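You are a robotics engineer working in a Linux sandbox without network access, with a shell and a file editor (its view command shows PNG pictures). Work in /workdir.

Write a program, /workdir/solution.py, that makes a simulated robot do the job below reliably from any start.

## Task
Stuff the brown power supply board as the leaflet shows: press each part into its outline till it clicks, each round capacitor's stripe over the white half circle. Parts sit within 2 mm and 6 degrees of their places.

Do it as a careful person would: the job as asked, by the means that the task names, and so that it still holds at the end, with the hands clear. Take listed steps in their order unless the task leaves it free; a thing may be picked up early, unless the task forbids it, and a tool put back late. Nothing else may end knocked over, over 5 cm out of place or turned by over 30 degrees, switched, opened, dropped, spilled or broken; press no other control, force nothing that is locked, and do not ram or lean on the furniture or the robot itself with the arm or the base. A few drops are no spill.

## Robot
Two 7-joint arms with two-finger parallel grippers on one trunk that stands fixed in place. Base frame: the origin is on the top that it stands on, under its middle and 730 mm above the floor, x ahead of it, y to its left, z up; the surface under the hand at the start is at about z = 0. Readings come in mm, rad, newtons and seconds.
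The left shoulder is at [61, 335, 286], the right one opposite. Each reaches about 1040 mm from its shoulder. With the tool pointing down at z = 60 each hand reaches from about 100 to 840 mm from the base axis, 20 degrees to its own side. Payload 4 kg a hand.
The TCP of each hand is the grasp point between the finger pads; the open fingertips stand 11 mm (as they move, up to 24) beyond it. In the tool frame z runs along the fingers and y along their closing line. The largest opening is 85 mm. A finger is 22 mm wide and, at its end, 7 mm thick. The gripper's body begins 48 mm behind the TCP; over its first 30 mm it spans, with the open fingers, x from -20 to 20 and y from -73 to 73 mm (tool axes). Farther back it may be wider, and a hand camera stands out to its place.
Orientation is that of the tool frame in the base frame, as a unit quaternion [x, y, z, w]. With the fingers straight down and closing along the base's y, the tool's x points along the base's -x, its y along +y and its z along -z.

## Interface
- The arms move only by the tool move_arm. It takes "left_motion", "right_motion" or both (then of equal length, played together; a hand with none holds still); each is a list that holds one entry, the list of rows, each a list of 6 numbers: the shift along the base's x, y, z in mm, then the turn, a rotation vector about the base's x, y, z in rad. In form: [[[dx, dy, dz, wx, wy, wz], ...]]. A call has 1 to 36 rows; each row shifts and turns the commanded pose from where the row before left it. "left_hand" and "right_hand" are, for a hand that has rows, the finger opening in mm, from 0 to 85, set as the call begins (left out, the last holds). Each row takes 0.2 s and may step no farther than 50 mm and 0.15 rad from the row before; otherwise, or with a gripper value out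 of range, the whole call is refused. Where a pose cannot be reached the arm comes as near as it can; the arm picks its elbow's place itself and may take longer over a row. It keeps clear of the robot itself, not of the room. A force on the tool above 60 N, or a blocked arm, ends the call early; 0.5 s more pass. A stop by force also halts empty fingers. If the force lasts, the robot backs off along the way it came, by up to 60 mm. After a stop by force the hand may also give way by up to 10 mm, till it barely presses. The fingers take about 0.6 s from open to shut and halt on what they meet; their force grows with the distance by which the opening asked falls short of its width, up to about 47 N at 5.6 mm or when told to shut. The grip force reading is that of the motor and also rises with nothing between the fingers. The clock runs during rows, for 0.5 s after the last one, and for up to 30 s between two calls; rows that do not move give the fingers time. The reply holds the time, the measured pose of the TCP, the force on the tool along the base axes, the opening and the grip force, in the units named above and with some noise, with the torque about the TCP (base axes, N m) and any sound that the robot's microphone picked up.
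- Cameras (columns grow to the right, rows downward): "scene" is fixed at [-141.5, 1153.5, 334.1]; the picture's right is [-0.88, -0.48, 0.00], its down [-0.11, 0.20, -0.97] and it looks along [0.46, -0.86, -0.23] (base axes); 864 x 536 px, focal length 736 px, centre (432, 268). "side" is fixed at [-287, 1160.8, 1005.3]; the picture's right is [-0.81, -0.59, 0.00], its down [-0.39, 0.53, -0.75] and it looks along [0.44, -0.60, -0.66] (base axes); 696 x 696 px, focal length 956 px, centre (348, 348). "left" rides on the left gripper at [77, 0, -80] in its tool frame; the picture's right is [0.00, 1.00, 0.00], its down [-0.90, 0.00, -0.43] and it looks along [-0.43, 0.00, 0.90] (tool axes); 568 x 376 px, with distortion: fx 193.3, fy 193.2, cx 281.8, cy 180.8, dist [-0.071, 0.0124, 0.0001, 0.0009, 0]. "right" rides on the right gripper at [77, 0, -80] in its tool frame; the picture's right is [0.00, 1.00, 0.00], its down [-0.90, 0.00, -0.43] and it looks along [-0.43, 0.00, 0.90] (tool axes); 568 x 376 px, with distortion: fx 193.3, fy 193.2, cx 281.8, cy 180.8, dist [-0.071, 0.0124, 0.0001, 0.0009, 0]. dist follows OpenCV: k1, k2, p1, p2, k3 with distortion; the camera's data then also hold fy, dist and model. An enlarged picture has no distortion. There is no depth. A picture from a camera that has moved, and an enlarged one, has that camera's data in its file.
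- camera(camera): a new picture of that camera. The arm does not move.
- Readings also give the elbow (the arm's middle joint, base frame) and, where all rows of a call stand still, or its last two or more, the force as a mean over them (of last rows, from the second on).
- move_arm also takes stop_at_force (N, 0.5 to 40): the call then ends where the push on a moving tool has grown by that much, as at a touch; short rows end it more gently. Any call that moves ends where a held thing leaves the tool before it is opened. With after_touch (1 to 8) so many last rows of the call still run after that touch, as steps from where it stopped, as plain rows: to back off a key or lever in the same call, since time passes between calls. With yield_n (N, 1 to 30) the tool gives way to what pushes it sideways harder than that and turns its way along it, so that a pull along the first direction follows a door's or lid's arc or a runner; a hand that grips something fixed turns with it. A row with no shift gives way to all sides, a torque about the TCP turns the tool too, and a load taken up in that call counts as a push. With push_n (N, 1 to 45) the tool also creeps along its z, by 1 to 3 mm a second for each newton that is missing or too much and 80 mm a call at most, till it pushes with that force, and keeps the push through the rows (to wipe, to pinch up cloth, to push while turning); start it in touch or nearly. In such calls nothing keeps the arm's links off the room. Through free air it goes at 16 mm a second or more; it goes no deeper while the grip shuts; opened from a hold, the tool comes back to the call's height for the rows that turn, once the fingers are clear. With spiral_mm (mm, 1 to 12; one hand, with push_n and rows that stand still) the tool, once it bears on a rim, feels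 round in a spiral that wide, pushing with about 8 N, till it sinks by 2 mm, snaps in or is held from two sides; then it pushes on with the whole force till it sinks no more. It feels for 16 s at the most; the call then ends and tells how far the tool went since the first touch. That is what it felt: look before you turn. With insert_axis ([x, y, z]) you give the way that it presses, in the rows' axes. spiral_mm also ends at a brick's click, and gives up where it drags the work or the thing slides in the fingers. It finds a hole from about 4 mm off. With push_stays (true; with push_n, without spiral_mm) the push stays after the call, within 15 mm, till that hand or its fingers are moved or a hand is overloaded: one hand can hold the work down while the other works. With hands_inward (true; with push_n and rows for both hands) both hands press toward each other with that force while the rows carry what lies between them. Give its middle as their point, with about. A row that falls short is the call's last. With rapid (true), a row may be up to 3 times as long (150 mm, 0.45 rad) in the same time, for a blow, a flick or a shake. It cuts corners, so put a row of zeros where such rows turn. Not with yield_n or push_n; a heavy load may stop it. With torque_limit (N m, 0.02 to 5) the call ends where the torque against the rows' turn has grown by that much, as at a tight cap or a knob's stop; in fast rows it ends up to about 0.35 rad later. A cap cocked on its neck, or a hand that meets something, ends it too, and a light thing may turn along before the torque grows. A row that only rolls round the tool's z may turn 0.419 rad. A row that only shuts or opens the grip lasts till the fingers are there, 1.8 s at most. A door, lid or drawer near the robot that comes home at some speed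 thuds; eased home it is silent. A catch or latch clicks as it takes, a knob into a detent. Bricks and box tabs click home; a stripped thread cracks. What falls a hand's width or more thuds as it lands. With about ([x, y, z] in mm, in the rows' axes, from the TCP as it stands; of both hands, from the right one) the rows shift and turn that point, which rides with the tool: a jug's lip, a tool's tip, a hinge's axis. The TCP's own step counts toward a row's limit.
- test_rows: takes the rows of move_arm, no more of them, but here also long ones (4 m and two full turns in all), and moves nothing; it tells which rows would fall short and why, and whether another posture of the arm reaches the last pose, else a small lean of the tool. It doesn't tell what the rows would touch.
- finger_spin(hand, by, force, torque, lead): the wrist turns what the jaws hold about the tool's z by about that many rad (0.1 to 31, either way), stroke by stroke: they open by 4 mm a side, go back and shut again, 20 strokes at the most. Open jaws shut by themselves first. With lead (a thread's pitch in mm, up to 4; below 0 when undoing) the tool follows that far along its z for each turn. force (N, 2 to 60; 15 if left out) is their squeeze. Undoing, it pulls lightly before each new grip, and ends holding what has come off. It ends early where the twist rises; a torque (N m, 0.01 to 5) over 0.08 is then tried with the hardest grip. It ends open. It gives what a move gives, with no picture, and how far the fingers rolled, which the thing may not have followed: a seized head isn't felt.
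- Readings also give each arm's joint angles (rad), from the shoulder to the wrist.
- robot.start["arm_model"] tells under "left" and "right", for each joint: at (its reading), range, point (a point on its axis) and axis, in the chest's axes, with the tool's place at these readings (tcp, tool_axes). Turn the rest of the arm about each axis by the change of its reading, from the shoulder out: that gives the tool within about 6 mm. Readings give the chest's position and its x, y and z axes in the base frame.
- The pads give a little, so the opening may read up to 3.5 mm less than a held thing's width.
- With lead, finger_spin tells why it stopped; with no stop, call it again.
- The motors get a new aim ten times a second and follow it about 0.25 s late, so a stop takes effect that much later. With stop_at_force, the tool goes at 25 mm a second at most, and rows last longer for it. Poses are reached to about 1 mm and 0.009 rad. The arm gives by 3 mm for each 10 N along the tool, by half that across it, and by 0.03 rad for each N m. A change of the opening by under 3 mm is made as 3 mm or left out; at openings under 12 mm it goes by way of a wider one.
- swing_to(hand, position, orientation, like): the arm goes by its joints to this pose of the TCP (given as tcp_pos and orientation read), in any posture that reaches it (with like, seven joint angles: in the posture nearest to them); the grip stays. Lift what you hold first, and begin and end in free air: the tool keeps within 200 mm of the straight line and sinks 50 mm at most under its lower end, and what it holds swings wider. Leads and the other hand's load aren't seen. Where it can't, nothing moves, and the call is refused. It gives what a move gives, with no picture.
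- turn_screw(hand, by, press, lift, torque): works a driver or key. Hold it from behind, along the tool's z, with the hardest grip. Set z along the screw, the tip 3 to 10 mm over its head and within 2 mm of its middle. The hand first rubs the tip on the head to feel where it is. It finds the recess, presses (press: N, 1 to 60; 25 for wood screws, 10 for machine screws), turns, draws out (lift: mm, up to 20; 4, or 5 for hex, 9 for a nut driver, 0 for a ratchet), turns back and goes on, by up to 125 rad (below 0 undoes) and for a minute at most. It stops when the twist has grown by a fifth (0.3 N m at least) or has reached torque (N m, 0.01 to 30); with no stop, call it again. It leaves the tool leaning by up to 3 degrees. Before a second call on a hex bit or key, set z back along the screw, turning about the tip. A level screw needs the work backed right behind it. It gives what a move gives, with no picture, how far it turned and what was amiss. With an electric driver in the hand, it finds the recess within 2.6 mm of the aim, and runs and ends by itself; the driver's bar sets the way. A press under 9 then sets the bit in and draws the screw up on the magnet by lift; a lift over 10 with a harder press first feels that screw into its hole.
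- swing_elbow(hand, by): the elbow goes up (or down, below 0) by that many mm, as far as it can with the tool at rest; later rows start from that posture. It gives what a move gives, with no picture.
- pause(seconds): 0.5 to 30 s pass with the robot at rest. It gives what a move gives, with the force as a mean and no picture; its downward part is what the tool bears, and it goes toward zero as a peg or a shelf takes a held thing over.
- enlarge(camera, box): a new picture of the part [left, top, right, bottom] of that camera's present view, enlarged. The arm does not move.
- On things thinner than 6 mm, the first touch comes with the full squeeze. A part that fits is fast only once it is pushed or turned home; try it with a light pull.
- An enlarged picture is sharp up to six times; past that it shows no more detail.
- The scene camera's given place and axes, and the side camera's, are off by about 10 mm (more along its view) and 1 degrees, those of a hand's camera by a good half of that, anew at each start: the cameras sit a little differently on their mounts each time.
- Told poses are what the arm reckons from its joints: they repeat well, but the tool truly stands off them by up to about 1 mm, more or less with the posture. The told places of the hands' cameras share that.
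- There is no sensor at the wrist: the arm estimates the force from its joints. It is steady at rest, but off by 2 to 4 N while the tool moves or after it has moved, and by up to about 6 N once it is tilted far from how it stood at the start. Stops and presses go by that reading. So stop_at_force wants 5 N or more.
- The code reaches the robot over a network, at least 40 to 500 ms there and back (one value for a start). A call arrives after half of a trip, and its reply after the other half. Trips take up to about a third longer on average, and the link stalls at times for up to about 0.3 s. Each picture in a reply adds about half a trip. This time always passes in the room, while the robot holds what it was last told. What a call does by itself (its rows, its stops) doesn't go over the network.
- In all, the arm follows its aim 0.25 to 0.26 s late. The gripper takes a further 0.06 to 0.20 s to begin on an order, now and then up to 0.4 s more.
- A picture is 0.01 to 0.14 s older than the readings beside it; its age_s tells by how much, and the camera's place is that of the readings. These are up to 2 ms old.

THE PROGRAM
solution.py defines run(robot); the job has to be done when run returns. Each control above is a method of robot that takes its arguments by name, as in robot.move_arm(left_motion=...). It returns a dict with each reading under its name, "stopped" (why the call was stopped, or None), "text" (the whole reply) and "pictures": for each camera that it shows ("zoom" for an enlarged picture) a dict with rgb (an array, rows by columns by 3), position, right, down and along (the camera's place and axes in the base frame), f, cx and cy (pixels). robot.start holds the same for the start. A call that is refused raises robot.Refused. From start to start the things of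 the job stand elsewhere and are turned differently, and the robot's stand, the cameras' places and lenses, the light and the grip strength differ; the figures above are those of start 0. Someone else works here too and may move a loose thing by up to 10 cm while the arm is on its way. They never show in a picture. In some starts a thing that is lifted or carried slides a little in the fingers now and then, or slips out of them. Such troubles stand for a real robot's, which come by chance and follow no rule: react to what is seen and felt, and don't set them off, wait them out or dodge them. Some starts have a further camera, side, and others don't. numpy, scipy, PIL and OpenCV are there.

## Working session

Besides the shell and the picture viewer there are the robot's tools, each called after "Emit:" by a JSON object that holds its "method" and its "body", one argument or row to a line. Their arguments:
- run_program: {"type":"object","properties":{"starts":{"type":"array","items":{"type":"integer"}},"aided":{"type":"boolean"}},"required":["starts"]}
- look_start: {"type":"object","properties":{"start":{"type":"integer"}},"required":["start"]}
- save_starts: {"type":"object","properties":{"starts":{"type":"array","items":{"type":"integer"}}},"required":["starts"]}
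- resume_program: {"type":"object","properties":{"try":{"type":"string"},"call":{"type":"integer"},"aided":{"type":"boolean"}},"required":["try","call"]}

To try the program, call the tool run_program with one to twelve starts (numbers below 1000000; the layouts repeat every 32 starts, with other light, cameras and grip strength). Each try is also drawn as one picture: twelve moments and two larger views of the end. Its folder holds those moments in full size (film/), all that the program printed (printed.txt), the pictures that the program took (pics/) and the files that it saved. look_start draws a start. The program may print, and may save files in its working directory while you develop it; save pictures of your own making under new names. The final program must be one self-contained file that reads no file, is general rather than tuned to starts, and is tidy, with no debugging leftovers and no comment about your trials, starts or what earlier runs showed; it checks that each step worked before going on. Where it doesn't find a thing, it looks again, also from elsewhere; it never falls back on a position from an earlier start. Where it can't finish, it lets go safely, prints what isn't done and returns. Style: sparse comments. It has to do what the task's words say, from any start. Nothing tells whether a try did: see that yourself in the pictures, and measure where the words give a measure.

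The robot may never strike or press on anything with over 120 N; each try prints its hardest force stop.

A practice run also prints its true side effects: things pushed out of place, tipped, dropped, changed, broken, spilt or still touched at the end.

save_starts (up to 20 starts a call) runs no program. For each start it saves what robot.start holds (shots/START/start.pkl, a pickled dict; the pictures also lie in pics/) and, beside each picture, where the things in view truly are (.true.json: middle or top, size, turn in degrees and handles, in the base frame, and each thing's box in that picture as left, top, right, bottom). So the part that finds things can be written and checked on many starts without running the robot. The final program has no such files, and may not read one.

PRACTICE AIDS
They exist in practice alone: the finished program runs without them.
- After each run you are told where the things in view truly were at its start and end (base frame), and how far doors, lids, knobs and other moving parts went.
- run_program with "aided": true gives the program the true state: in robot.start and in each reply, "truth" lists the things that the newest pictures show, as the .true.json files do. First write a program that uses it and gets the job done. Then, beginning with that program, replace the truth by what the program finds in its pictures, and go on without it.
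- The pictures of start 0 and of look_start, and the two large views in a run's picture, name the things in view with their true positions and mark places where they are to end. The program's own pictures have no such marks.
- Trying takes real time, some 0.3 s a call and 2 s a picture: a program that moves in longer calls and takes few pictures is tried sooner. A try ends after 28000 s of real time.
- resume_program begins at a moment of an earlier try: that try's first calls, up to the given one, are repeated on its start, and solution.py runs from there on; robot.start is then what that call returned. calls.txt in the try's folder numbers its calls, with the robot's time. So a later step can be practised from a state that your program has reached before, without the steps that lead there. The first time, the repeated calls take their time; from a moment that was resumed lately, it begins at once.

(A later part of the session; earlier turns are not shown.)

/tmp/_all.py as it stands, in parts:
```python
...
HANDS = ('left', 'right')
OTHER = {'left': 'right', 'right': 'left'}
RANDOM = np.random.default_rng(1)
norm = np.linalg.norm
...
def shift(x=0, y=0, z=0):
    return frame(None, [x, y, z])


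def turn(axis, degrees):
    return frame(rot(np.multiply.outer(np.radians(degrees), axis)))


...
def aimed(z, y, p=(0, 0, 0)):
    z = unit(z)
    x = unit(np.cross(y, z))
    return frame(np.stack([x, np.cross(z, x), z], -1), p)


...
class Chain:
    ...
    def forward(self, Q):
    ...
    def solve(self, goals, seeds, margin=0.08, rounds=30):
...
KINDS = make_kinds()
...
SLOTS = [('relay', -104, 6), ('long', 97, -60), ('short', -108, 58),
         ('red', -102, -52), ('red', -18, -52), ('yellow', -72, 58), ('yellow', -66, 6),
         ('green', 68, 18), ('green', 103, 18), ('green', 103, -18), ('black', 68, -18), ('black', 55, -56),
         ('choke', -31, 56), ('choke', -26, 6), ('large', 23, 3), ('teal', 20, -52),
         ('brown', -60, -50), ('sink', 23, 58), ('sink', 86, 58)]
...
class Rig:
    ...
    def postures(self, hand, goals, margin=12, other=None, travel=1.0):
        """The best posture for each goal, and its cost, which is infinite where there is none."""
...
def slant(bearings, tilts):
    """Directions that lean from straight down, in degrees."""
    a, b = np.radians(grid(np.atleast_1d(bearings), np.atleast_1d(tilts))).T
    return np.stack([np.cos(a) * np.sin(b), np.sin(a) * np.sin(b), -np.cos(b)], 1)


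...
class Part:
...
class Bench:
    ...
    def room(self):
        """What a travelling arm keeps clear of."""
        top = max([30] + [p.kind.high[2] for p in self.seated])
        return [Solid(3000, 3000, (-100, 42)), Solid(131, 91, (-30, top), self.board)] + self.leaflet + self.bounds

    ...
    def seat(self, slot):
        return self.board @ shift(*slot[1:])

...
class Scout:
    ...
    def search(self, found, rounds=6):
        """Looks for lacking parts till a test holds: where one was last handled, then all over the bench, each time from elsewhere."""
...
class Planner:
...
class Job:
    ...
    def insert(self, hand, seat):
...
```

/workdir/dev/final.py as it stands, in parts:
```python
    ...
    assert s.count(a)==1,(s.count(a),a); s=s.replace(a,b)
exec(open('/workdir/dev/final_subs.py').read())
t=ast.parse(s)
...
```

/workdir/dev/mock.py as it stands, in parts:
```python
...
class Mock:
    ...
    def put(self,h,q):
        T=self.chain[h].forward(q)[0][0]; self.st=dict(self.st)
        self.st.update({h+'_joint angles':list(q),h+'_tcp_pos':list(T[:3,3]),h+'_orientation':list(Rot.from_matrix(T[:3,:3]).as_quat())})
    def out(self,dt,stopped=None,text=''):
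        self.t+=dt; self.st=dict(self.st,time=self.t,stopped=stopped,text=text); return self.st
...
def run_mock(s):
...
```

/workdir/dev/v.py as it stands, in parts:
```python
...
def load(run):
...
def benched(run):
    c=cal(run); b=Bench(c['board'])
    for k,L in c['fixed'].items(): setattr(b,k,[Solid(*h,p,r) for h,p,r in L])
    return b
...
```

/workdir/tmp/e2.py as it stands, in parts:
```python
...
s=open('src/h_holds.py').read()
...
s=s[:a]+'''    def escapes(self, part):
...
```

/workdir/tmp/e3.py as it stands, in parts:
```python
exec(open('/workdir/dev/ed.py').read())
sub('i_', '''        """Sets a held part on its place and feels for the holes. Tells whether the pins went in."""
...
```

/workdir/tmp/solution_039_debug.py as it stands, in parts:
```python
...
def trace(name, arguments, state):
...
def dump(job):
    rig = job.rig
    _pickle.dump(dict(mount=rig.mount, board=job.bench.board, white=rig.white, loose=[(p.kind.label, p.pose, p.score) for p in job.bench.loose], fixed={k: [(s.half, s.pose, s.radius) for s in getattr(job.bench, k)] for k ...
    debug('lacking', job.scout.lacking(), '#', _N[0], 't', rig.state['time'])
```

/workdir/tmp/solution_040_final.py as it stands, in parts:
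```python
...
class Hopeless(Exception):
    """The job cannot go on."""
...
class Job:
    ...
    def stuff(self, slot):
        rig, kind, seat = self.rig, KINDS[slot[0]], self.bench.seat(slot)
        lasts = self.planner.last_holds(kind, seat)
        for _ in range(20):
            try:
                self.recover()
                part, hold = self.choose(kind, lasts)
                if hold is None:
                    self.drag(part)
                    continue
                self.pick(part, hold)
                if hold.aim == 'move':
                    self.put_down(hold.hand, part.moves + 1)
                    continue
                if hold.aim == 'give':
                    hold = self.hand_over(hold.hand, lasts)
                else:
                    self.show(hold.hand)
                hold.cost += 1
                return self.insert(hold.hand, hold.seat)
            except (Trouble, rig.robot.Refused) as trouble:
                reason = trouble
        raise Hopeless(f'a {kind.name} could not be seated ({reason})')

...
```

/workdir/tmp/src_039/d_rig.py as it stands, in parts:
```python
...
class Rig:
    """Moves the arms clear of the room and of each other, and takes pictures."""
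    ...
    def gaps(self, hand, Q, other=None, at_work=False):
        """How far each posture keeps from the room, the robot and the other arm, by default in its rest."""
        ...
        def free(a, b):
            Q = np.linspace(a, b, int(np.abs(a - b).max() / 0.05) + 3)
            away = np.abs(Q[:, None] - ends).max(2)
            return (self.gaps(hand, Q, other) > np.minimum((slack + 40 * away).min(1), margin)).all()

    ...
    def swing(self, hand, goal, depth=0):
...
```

View /workdir/runs/045_start153/film.png

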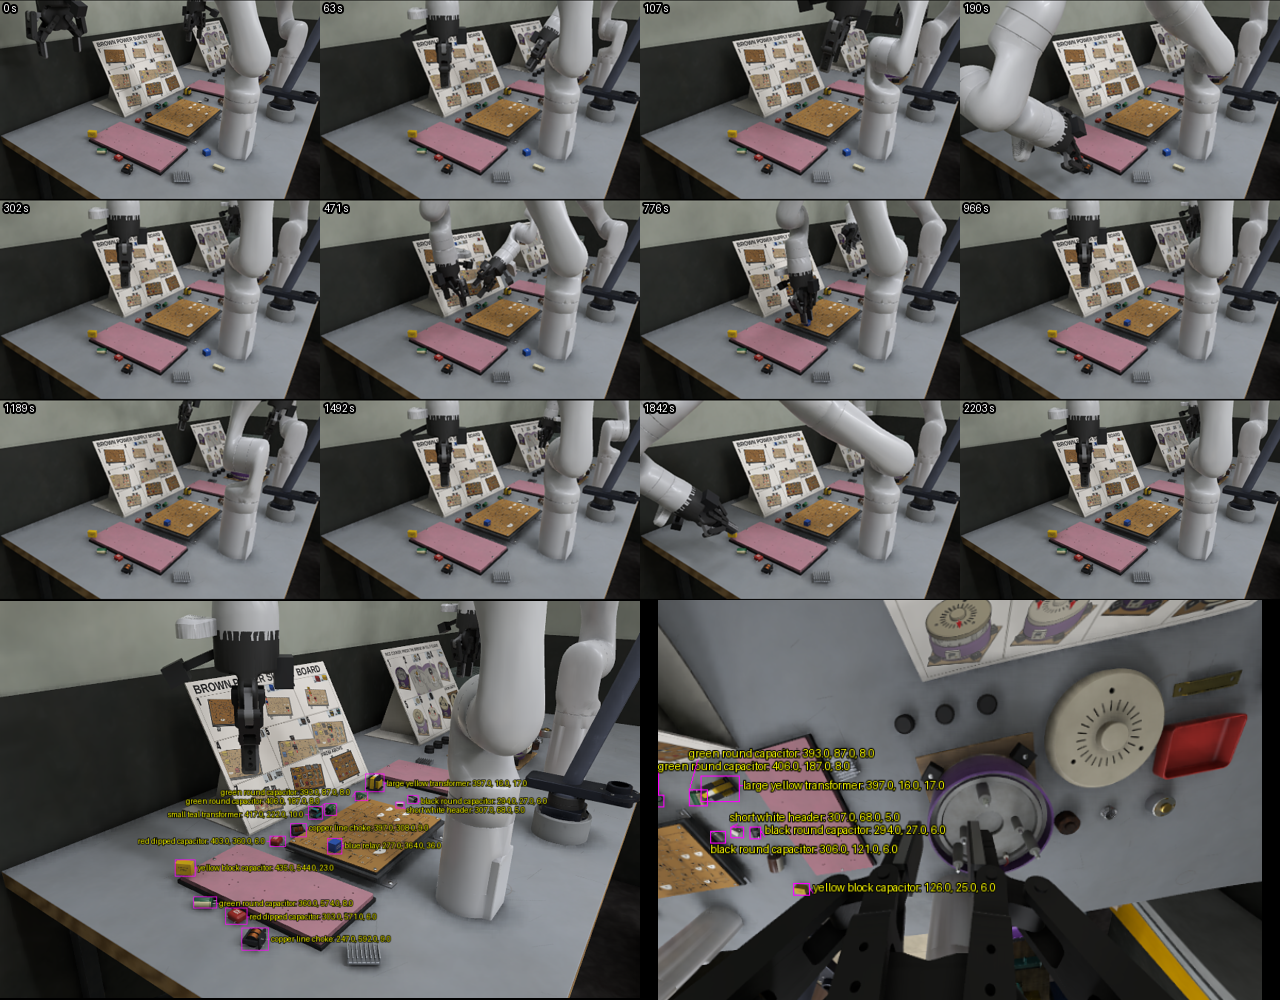

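```bash
cd /workdir && sed -n 272,283p runs/045_start153/trace.txt | cut -c1-250; python3 - <<'E'
import glob,re,numpy as np
rows=[];drops=[]
for f in sorted(glob.glob('/workdir/runs/04[5]_*/trace.txt')+glob.glob('/workdir/runs/03[569]_*/trace.txt')):
    last={}
    for l in open(f):
        m=re.match(r'(\d+) (\S+) (\w+) (left|right) .*\} \[([^\]]*)\] \[([^\]]*)\] (\S+) (.*)',l)
        if not m: continue
        n,t,name,h,p,F,w,rest=m.groups(); p=np.array(eval(p)); w=float(w); t=float(t)
        if h in last:
            p0,w0,held=last[h]
            if held and name=='swing_to' and 'left the tool' not in rest: rows.append((*p0,*p))
            if 'left the tool' in rest: drops.append((f.split('/')[3],name,h,p0,p))
        else: held=False
        g=re.search(r"_hand': ([\d.]+)",l)
        if g: held=float(g.group(1))==0 and w>4
        if w<4: held=False
        last[h]=(p,w,held)
R=np.array(rows); print(len(R),'loaded swings; end z pct',np.percentile(R[:,5],[10,50,75,90,95,99]).round(),'len',np.percentile(np.linalg.norm(R[:,:3]-R[:,3:],axis=1),[50,90,99]).round())
print(len(drops),'drops in',len(glob.glob('/workdir/runs/04[5]_*')+glob.glob('/workdir/runs/03[569]_*')),'runs'); 
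from collections import Counter; print(Counter(d[1] for d in drops))
for d in drops:
    if d[1]=='swing_to': print(d[0],d[2],d[3].round(),d[4].round())
E
```

```text
409 784.6 swing_to left 1 [0 0 0 0 0 0] {} [58.2, 482.8, 89.0] [-2.4, -1.0, -0.8] 38.6 None []
410 785.8 pause left 1 [0 0 0 0 0 0] {'seconds': 0.5} [58.3, 482.9, 89.1] [-2.4, -0.5, -0.7] 38.6 None []
412 789.0 move_arm left 4 [  0.52 -19.87 -34.58   0.     0.    -0.  ] {'stop_at_force': 14} [59.4, 462.9, 54.8] [-1.7, -0.5, -2.1] 38.6 None []
413 791.5 move_arm left 9 [ -0.49 -14.88 -26.25   0.     0.    -0.  ] {'stop_at_force': 7} [59.1, 448.3, 28.0] [-2.2, -1.2, 0.2] 38.6 None []
414 793.9 move_arm left 6 [0. 0. 0. 0. 0. 0.] {'left_hand': 0.0} [59.1, 448.4, 28.1] [-2.3, -1.2, 0.3] 30.0 None []
415 795.5 move_arm left 5 [ 0.  0. 25.  0.  0.  0.] {'stop_at_force': 10} [58.8, 447.9, 53.1] [-1.6, 0.2, -1.1] 30.0 None []
416 797.2 move_arm left 5 [ 0.    0.   68.16  0.    0.    0.  ] {} [58.0, 448.5, 121.3] [-2.9, -0.8, -1.5] 30.0 None []
417 800.0 swing_to right 1 [0 0 0 0 0 0] {} [343.8, -245.4, 245.0] [-1.3, 0.3, -1.3] 27.7 None []
418 803.1 swing_to right 1 [0 0 0 0 0 0] {} [366.1, -398.6, 236.4] [-1.2, 1.4, -0.4] 27.7 None []
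419 807.6 swing_to left 1 [0 0 0 0 0 0] {} [314.4, 528.0, 282.8] [-0.3, -2.9, -2.4] 0.0 stopped (left hand): the held thing left the tool; the commanded pose is now the measured one ['heard: thud, thud']
420 810.1 swing_to left 1 [0 0 0 0 0 0] {} [296.4, 560.8, 294.3] [-2.5, -0.5, -1.3] 0.0 None ['heard: thud, thud']
421 811.3 pause left 1 [0 0 0 0 0 0] {'seconds': 0.5} [296.5, 560.6, 294.4] [-2.4, -0.4, -1.4] 0.0 None []
2991 loaded swings; end z pct [128. 164. 178. 188. 240. 337.] len [186. 362. 617.]
80 drops in 44 runs
Counter({'swing_to': 62, 'move_arm': 18})
035_start17 right [344.  82. 228.] [354. -26. 183.]
035_start17 left [330. -60. 180.] [324. 188. 135.]
035_start18 left [ 373. -163.  133.] [ 373. -140.  127.]
035_start18 left [457. 399. 132.] [436. 219. 144.]
035_start64 right [330.   9. 180.] [341. 118. 148.]
035_start65 right [387. 144. 149.] [332. 403. 134.]
035_start65 left [414. 192. 153.] [388. 131. 149.]
035_start65 right [ 363. -175.  132.] [354. -50. 164.]
035_start65 right [327.  89. 166.] [321. 130. 150.]
035_start65 left [436.  72. 145.] [402.  60. 146.]
035_start69 right [440. 182. 124.] [350. 104. 105.]
035_start71 right [410.  52. 120.] [374.  42. 108.]
035_start71 right [ 93.  -2. 122.] [239. 146. 100.]
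035_start71 left [ 90. 595. 125.] [351. 377. 141.]
035_start71 right [350.  84. 177.] [310. 128. 196.]
035_start71 right [239. 129. 108.] [292. 105. 146.]
036_start39 left [331. 135. 193.] [300. 431. 135.]
036_start39 left [176. 272. 131.] [301. 135. 172.]
036_start39 left [330. 126. 136.] [290. 155. 119.]
036_start50 right [330.   9. 180.] [341. -49. 122.]
036_start50 left [340. 167. 259.] [374. 271. 152.]
036_start50 left [332.  24. 180.] [322.  25. 170.]
036_start50 left [350.  37. 184.] [331. 102. 235.]
036_start52 right [446.  81. 121.] [374.   4.  96.]
039_start52 right [494. 141. 121.] [471. 124. 119.]
039_start52 left [250. 162. 193.] [342. 367. 123.]
039_start52 left [448. 311. 155.] [399. 138. 158.]
039_start52 right [355. -18. 182.] [366.  90. 226.]
039_start52 right [330. -18. 193.] [317.  92. 196.]
039_start72 left [330.  10. 180.] [380. 373. 141.]
039_start72 left [423. 631. 132.] [454. 430. 107.]
039_start72 right [330.  10. 180.] [337.  36. 180.]
039_start72 left [ 198. -112.  135.] [209. -87. 132.]
039_start72 left [329.  44. 183.] [314.  43. 208.]
039_start74 right [384. 110. 158.] [311. -24. 104.]
039_start74 right [331. -88. 194.] [298. -30. 165.]
039_start74 right [410. -29. 132.] [386. -60. 114.]
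039_start74 right [331. -82. 187.] [336. -24. 181.]
039_start76 left [424. 316. 121.] [417. 294. 120.]
039_start76 right [345. -65. 184.] [394.  97. 160.]
039_start76 right [347. -61. 179.] [353. -20. 161.]
039_start79 left [332. -17. 190.] [376. 298. 133.]
039_start79 left [355. 162. 176.] [365. 239. 148.]
039_start79 left [426. 293. 166.] [345. -26. 174.]
039_start79 right [330. -41. 180.] [344. 247. 148.]
039_start84 right [209.  62. 126.] [216.  41. 116.]
039_start84 right [344.  64. 164.] [347. 177. 136.]
039_start84 left [469. 112. 147.] [405. 109. 120.]
039_start85 right [277. 362. 135.] [361. 137. 178.]
039_start85 left [305. 119. 258.] [328. 227. 145.]
045_start132 right [273. -15. 125.] [256. -53. 120.]
045_start132 left [504. -46. 132.] [489. -37. 121.]
045_start134 right [330. -88. 192.] [288. 102. 142.]
045_start134 right [329. -86. 194.] [330. -46. 202.]
045_start145 left [347. -38. 179.] [379. 316. 132.]
045_start145 left [394. -34. 132.] [322. -15. 121.]
045_start146 left [392. 199. 165.] [344.  29. 172.]
045_start148 right [ 549. -119.  126.] [425. -88. 102.]
045_start148 left [485. 323. 148.] [408. 106. 169.]
045_start148 right [301. 144. 172.] [285. 212. 148.]
045_start153 left [ 416. -142.  312.] [ 477. -141.   92.]
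045_start153 left [ 58. 448. 121.] [314. 528. 283.]
```

```bash
cd /workdir && export OMP_NUM_THREADS=1 OPENBLAS_NUM_THREADS=1 && grep -n "def route" -A44 src/d_rig.py && cat > tmp/routes.py <<'E'
exec(open('/workdir/dev/mock.py').read().split("if __name__")[0])
import copy
CASES=[]
_r=Rig.route
def route(self,hand,goal,margin=22):
    way=_r(self,hand,goal,margin)
    if self.load[hand] and way is not None:
        CASES.append((S,hand,{k:v for k,v in self.state.items() if k!='pictures'},[(s.half,s.pose,s.radius) for s in self.room],{h:l and (l.kind.label,l.pose) for h,l in self.load.items()},goal,way))
    return way
Rig.route=route
def debug(*a): pass
for S in map(int,sys.argv[2:]): run_mock(S)
pickle.dump(CASES,open(sys.argv[1],'wb'))
E
(python3 tmp/routes.py tmp/r1.pkl 0 2 4 5 6 > tmp/r1.txt 2>&1 &) ; timeout 560 python3 tmp/routes.py tmp/r2.pkl 7 8 9 11 12 | tail; cat tmp/r1.txt | tail
```

```text
147:    def route(self, hand, goal, margin=22):
148-        chain, start, other = self.chain[hand], self.joints(hand), self.joints(OTHER[hand])
149-        ends = np.array([start, goal])
150-        slack = np.minimum(self.gaps(hand, ends, other) - 4, margin)
151-
152-        def free(a, b):
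153-            Q = np.linspace(a, b, int(np.abs(a - b).max() / 0.05) + 3)
154-            away = np.abs(Q[:, None] - ends).max(2)
155-            return (self.gaps(hand, Q, other) > np.minimum((slack + 40 * away).min(1), margin)).all()
156-
157-        if free(start, goal):
158-            return [goal]
159-        seeds = np.repeat([start, goal, ends.mean(0)], 4, 0)
160-        raised = chain.forward(seeds)[0]
161-        raised[:, :3, 3] += np.tile([(0, 0, 50), (0, 0, 130), (-60, 0, 220), (60, 0, 220)], (3, 1))
162-        nodes = np.vstack([ends, chain.solve(raised, seeds)[0]])
163-        for spread in (0, 0.3, 0.6):
164-            more = nodes[RANDOM.integers(len(nodes), size=int(spread * 80))]
165-            more = np.clip(more + RANDOM.normal(0, spread, more.shape), chain.low + 0.1, chain.high - 0.1)
166-            nodes = np.vstack([nodes, more])
167-            nodes = nodes[(np.arange(len(nodes)) < 2) | (self.gaps(hand, nodes, other) > slack.min())]
168-            length, checked = norm(nodes[:, None] - nodes, axis=2) + 0.5, set()
169-            for _ in range(120):
170-                total, before = dijkstra(length, indices=0, return_predecessors=True)
171-                if np.isinf(total[1]):
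172-                    break
173-                way = [1]
174-                while way[0]:
175-                    way.insert(0, before[way[0]])
176-                for edge in zip(way, way[1:]):
177-                    if edge not in checked and not free(*nodes[list(edge)]):
178-                        length[edge] = 0
179-                        break
180-                    checked.add(edge)
181-                else:
182-                    return list(nodes[way[1:]])
183-        return None
184-
185-    def swing(self, hand, goal, depth=0):
186-        chain, start = self.chain[hand], self.joints(hand)
187-        path = chain.forward(np.linspace(start, goal, 15))[0]
188-        P = path[:, :3, 3]
189-        wide = P[[0, -1], 2].min() - P[:, 2].min() > 25 or norm(P - np.linspace(P[0], P[-1], 15), axis=1).max() > 130
190-        if not wide or depth > 2:
191-            try:
```

```bash
cd /workdir && cat tmp/r1.txt; ls tmp/r?.pkl; pgrep -af routes.py
```

```text
ls: cannot access 'tmp/r?.pkl': No such file or directory
```

```bash
cd /workdir && export OMP_NUM_THREADS=1 OPENBLAS_NUM_THREADS=1 && cp tmp/routes.py tmp/routes_b.py && python3 -u tmp/routes_b.py tmp/r2.pkl 7 8 9 12 > tmp/r2.txt 2>&1; while pgrep -f "routes.py" >/dev/null; do sleep 5; pgrep -f "python3.13 tmp/routes.py" >/dev/null || break; done; cat tmp/r1.txt tmp/r2.txt
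```

```text
Still running in the background as job /tmp/bash_jobs.1000/86f7ae60aba6 (pid 15034).
```

```bash
cd /workdir && cat tmp/r1.txt tmp/r2.txt; ls tmp/r?.pkl; ps aux | grep "routes" | grep -v grep | cut -c1-200
```

```text
HOPELESS a blue relay could not be seated
HOPELESS a long cream header could not be seated
HOPELESS a short white header could not be seated
```

```bash
cd /workdir && kill 14994 15037; kill -- -$(cat /tmp/bash_jobs.1000/86f7ae60aba6/pid) 2>/dev/null; export OMP_NUM_THREADS=1 OPENBLAS_NUM_THREADS=1 && cat > tmp/routes.py <<'E'
exec(open('/workdir/dev/mock.py').read().split("if __name__")[0])
def debug(*a): pass
def setup(s,run):
    b=benched(run); m=Mock(s); rig=Rig(m); rig.room=b.room(); return m,rig,b,Planner(rig,b)
R=np.random.default_rng(5); out=[]
for s,run in [(25,'045_start25'),(120,'045_start120'),(158,'045_start158'),(146,'045_start146')]:
    m,rig,b,pl=setup(s,run); n=0
    while n<60:
        hand=HANDS[R.integers(2)]; p=np.r_[R.uniform(50,600),R.uniform(-300,680),121]
        T=aimed(slant(R.uniform(0,360),R.choice([0,15,30,45]))[0],X+.3*Y,p)@turn(Z,R.uniform(0,360)); kind=R.integers(3); yaw=R.uniform(0,360); slot=SLOTS[R.integers(19)]
        m.put(OTHER[hand],rig.rest[OTHER[hand]]); m.put(hand,rig.rest[hand]); rig.state=m.st
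        rig.load={h:None for h in HANDS}; rig.load[hand]=Part(KINDS['long'],shift(z=25)@turn(X,90))
        (q,),(c,)=rig.postures(hand,T,travel=0.2)
        if np.isinf(c): continue
        m.put(hand,q); rig.state=m.st
        if kind==0: G=aimed(slant(90 if hand=='right' else -90,[0,25,50]),X,b.clearing+180*Z)[:,None]@turn(Z,range(0,360,30)); tr=1
        elif kind==1: G=shift(*b.clearing+[70,0,110])@turn(Z,yaw+np.arange(0,360,120))@turn(X,180); tr=.2
        else: G=b.seat(slot)@shift(z=105)@turn(Z,90*int(yaw/90))@turn(X,180); tr=.2
        Q,c=rig.postures(hand,G,travel=tr)
        if np.isinf(c.min()): continue
        n+=1; t=time.process_time(); way=rig.route(hand,Q[c.argmin()]); t=time.process_time()-t
        if way is None: out.append((-1,0,0,0,t,0)); continue
        W=[q]+way; P=rig.chain[hand].forward(np.vstack([np.linspace(a,b_,20) for a,b_ in zip(W,W[1:])]))[0][:,:3,3]
        d=norm(np.diff(P,axis=0),axis=1); out.append((len(way),P[:,2].max(),d.sum(),d@(P[1:,2]>210),t,d@((P[1:,1]>700)|(P[1:,0]<20))))
O=np.array(out); ok=O[:,0]>0
print('none',(~ok).sum(),'direct',(O[:,0]==1).sum(),'detour',(O[:,0]>1).sum(),'max z pct',np.percentile(O[ok,1],[50,75,90,95,99]).round(),'direct max z',np.percentile(O[O[:,0]==1,1],[50,90,99]).round())
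print('mean length',O[ok,2].mean().round(),'share high',(O[:,3].sum()/O[:,2].sum()).round(3),'share off table',(O[:,5].sum()/O[:,2].sum()).round(3),'cpu',np.percentile(O[:,4],[50,90,100]).round(2),'legs',O[ok,0].mean().round(2))
E
time timeout 500 python3 tmp/routes.py
```

```text
none 0 direct 134 detour 106 max z pct [171. 180. 283. 339. 368.] direct max z [180. 180. 180.]
mean length 366.0 share high 0.171 share off table 0.006 cpu [0.01 0.03 0.25] legs 1.47
real	0m10.545s
user	0m10.066s
sys	0m0.217s
```

```bash
cd /workdir && export OMP_NUM_THREADS=1 OPENBLAS_NUM_THREADS=1 && rm -rf tmp/src_045 && cp -r src tmp/src_045 && python3 - <<'E'
exec(open('/workdir/dev/ed.py').read())
s=open('src/d_rig.py').read()
a=s.index("        if free(start, goal):\n"); b=s.index("    def swing(self")
s=s[:a]+'''        def through(nodes):
            nodes = np.vstack([ends, nodes[self.gaps(hand, nodes, other) > slack.min()]])
            length, checked = norm(nodes[:, None] - nodes, axis=2) + 0.5, set()
            for _ in range(120):
                total, before = dijkstra(length, indices=0, return_predecessors=True)
                if np.isinf(total[1]):
                    break
                way = [1]
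                while way[0]:
                    way.insert(0, before[way[0]])
                for edge in zip(way, way[1:]):
                    if edge not in checked and not free(*nodes[list(edge)]):
                        length[edge] = 0
                        break
                    checked.add(edge)
                else:
                    return list(nodes[way[1:]])
            return None

        def detours():
            # A part is carried low over the bench where that can be done.
            for spread in (25, 80) if self.load[hand] else ():
                seeds = np.linspace(start, goal, 50)
                low = chain.forward(seeds)[0]
                low[:, :3, 3] = np.c_[RANDOM.normal(low[:, :2, 3], spread), RANDOM.uniform(125, 195, len(low))]
                nodes, ok = chain.solve(low, seeds)
                yield np.vstack([ends.mean(0), nodes[ok]])
            seeds = np.repeat([start, goal, ends.mean(0)], 4, 0)
            raised = chain.forward(seeds)[0]
            raised[:, :3, 3] += np.tile([(0, 0, 50), (0, 0, 130), (-60, 0, 220), (60, 0, 220)], (3, 1))
            nodes = chain.solve(raised, seeds)[0]
            for spread in (0, 0.3, 0.6):
                more = np.vstack([ends, nodes[self.gaps(hand, nodes, other) > slack.min()]])
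                more = more[RANDOM.integers(len(more), size=int(spread * 80))]
                nodes = np.vstack([nodes, np.clip(RANDOM.normal(more, spread), chain.low + 0.1, chain.high - 0.1)])
                yield nodes

        return [goal] if free(start, goal) else next(filter(None, map(through, detours())), None)

'''+s[b:]
open('src/d_rig.py','w').write(s)
E
time timeout 500 python3 tmp/routes.py
```

```text
none 1 direct 134 detour 105 max z pct [143. 180. 180. 180. 192.] direct max z [180. 180. 180.]
mean length 337.0 share high 0.0 share off table 0.0 cpu [0.01 0.09 0.85] legs 1.49
real	0m19.950s
user	0m19.363s
sys	0m0.228s
```

```bash
cd /workdir && export OMP_NUM_THREADS=1 OPENBLAS_NUM_THREADS=1 && python3 - <<'E'
src=open('tmp/routes.py').read()
old=open('tmp/src_045/d_rig.py').read(); import textwrap
old=textwrap.dedent(old[old.index("    def route("):old.index("    def swing(self")]).replace('def route','def old_route')
src=src.replace("def setup(",old+"\ndef setup(")
src=src.replace("        if way is None: out","        if way is None or len(way)>2: print(hand,p.round(),'new',sum(rig.route(hand,Q[c.argmin()]) is not None for _ in range(10)),'old',sum(old_route(rig,hand,Q[c.argmin()]) is not None for _ in range(10)))\n        if way is None: out")
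exec(src)
E
```

```text
right [ 491. -281.  121.] new 10 old 10
left [465. 450. 121.] new 10 old 10
left [276. 546. 121.] new 10 old 10
left [532. 462. 121.] new 10 old 10
left [321. 658. 121.] new 10 old 10
left [  61. -188.  121.] new 5 old 2
none 0 direct 134 detour 106 max z pct [147. 180. 180. 180. 193.] direct max z [180. 180. 180.]
mean length 338.0 share high 0.0 share off table 0.0 cpu [0.01 0.1  0.61] legs 1.47
```

```bash
cd /workdir && python3 - <<'E'
s=open('dev/final_subs.py').read()
a="""                reason = trouble
        raise Hopeless(f'a {kind.name} could not be seated ({reason})')''')"""
assert a in s
s=s.replace(a,"""                print(f'Setback with a {kind.name}: {trouble}.')
        raise Hopeless(f'a {kind.name} could not be seated')''')""")
open('dev/final_subs.py','w').write(s)
E
python3 dev/final.py solution.py && python3 -c "import solution" && diff tmp/solution_040_final.py solution.py; md5sum solution.py; ls runs | sed 's/.*start//' | sort -n | uniq | tr '\n' ' '
```

```text
2168 lines, longest 145
478a479,489
> def cast_of(views):
>     """A camera's colour cast. The most common tint is the table's, so what lies near that is grey."""
>     pixels = np.vstack([cv2.blur(v.rgb, (5, 5))[::8, ::8].reshape(-1, 3) for v in views]) + 1.0
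>     brightness = pixels.mean(1)
>     pixels = pixels[(brightness >= np.percentile(brightness, 70) / 2) & (brightness < 235)]
>     tints = (pixels / pixels.mean(1, keepdims=True))[::len(pixels) // 1200 + 1]
>     votes = (norm(tints[:, None] - tints, axis=2) < 0.04).sum(1) / (0.5 + np.ptp(tints, axis=1))
>     grey = np.median(pixels[hues(pixels[None], tints[votes.argmax()])[1][0] < 0.2], 0)
>     return grey / grey.mean()
> 
> 
823,833c834,835
<         if free(start, goal):
<             return [goal]
<         seeds = np.repeat([start, goal, ends.mean(0)], 4, 0)
<         raised = chain.forward(seeds)[0]
<         raised[:, :3, 3] += np.tile([(0, 0, 50), (0, 0, 130), (-60, 0, 220), (60, 0, 220)], (3, 1))
<         nodes = np.vstack([ends, chain.solve(raised, seeds)[0]])
<         for spread in (0, 0.3, 0.6):
<             more = nodes[RANDOM.integers(len(nodes), size=int(spread * 80))]
<             more = np.clip(more + RANDOM.normal(0, spread, more.shape), chain.low + 0.1, chain.high - 0.1)
<             nodes = np.vstack([nodes, more])
<             nodes = nodes[(np.arange(len(nodes)) < 2) | (self.gaps(hand, nodes, other) > slack.min())]
---
>         def through(nodes):
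>             nodes = np.vstack([ends, nodes[self.gaps(hand, nodes, other) > slack.min()]])
849c851,871
<         return None
---
>             return None
> 
>         def detours():
>             # A part is carried low over the bench where that can be done.
>             for spread in (25, 80) if self.load[hand] else ():
>                 seeds = np.linspace(start, goal, 50)
>                 low = chain.forward(seeds)[0]
>                 low[:, :3, 3] = np.c_[RANDOM.normal(low[:, :2, 3], spread), RANDOM.uniform(125, 195, len(low))]
>                 nodes, ok = chain.solve(low, seeds)
>                 yield np.vstack([ends.mean(0), nodes[ok]])
>             seeds = np.repeat([start, goal, ends.mean(0)], 4, 0)
>             raised = chain.forward(seeds)[0]
>             raised[:, :3, 3] += np.tile([(0, 0, 50), (0, 0, 130), (-60, 0, 220), (60, 0, 220)], (3, 1))
>             nodes = chain.solve(raised, seeds)[0]
>             for spread in (0, 0.3, 0.6):
>                 more = np.vstack([ends, nodes[self.gaps(hand, nodes, other) > slack.min()]])
>                 more = more[RANDOM.integers(len(more), size=int(spread * 80))]
>                 nodes = np.vstack([nodes, np.clip(RANDOM.normal(more, spread), chain.low + 0.1, chain.high - 0.1)])
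>                 yield nodes
> 
>         return [goal] if free(start, goal) else next(filter(None, map(through, detours())), None)
949c971
<     r, g, b = np.log(image + 8.0).transpose(2, 0, 1)
---
>     r, g, b = np.log(image / cast_of([view]) + 8).transpose(2, 0, 1)
1342,1345c1364
<             pixels = np.vstack([cv2.blur(v.rgb, (5, 5))[::8, ::8] for v in mine])
<             _, saturation, brightness = hues(pixels, np.ones(3))
<             grey = np.median(pixels[(saturation < 0.2) & (brightness > 70) & (brightness < 235)], 0)
<             rig.white[hand] = grey / grey.mean()
---
>             rig.white[hand] = cast_of(mine)
2111,2112c2130,2131
<                 reason = trouble
<         raise Hopeless(f'a {kind.name} could not be seated ({reason})')
---
>                 print(f'Setback with a {kind.name}: {trouble}.')
>         raise Hopeless(f'a {kind.name} could not be seated')
cd6920ded1cc56349b21dc1e5b15c792  solution.py
0 1 2 3 4 5 6 7 8 9 10 11 12 13 14 15 16 17 18 19 20 21 22 23 24 25 26 27 28 29 30 31 32 33 34 35 36 37 38 39 40 41 42 43 44 45 46 47 48 49 50 52 53 64 65 66 67 68 69 70 71 72 73 74 75 76 77 78 79 82 84 85 119 120 132 134 138 145 146 148 151 153 158 
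```

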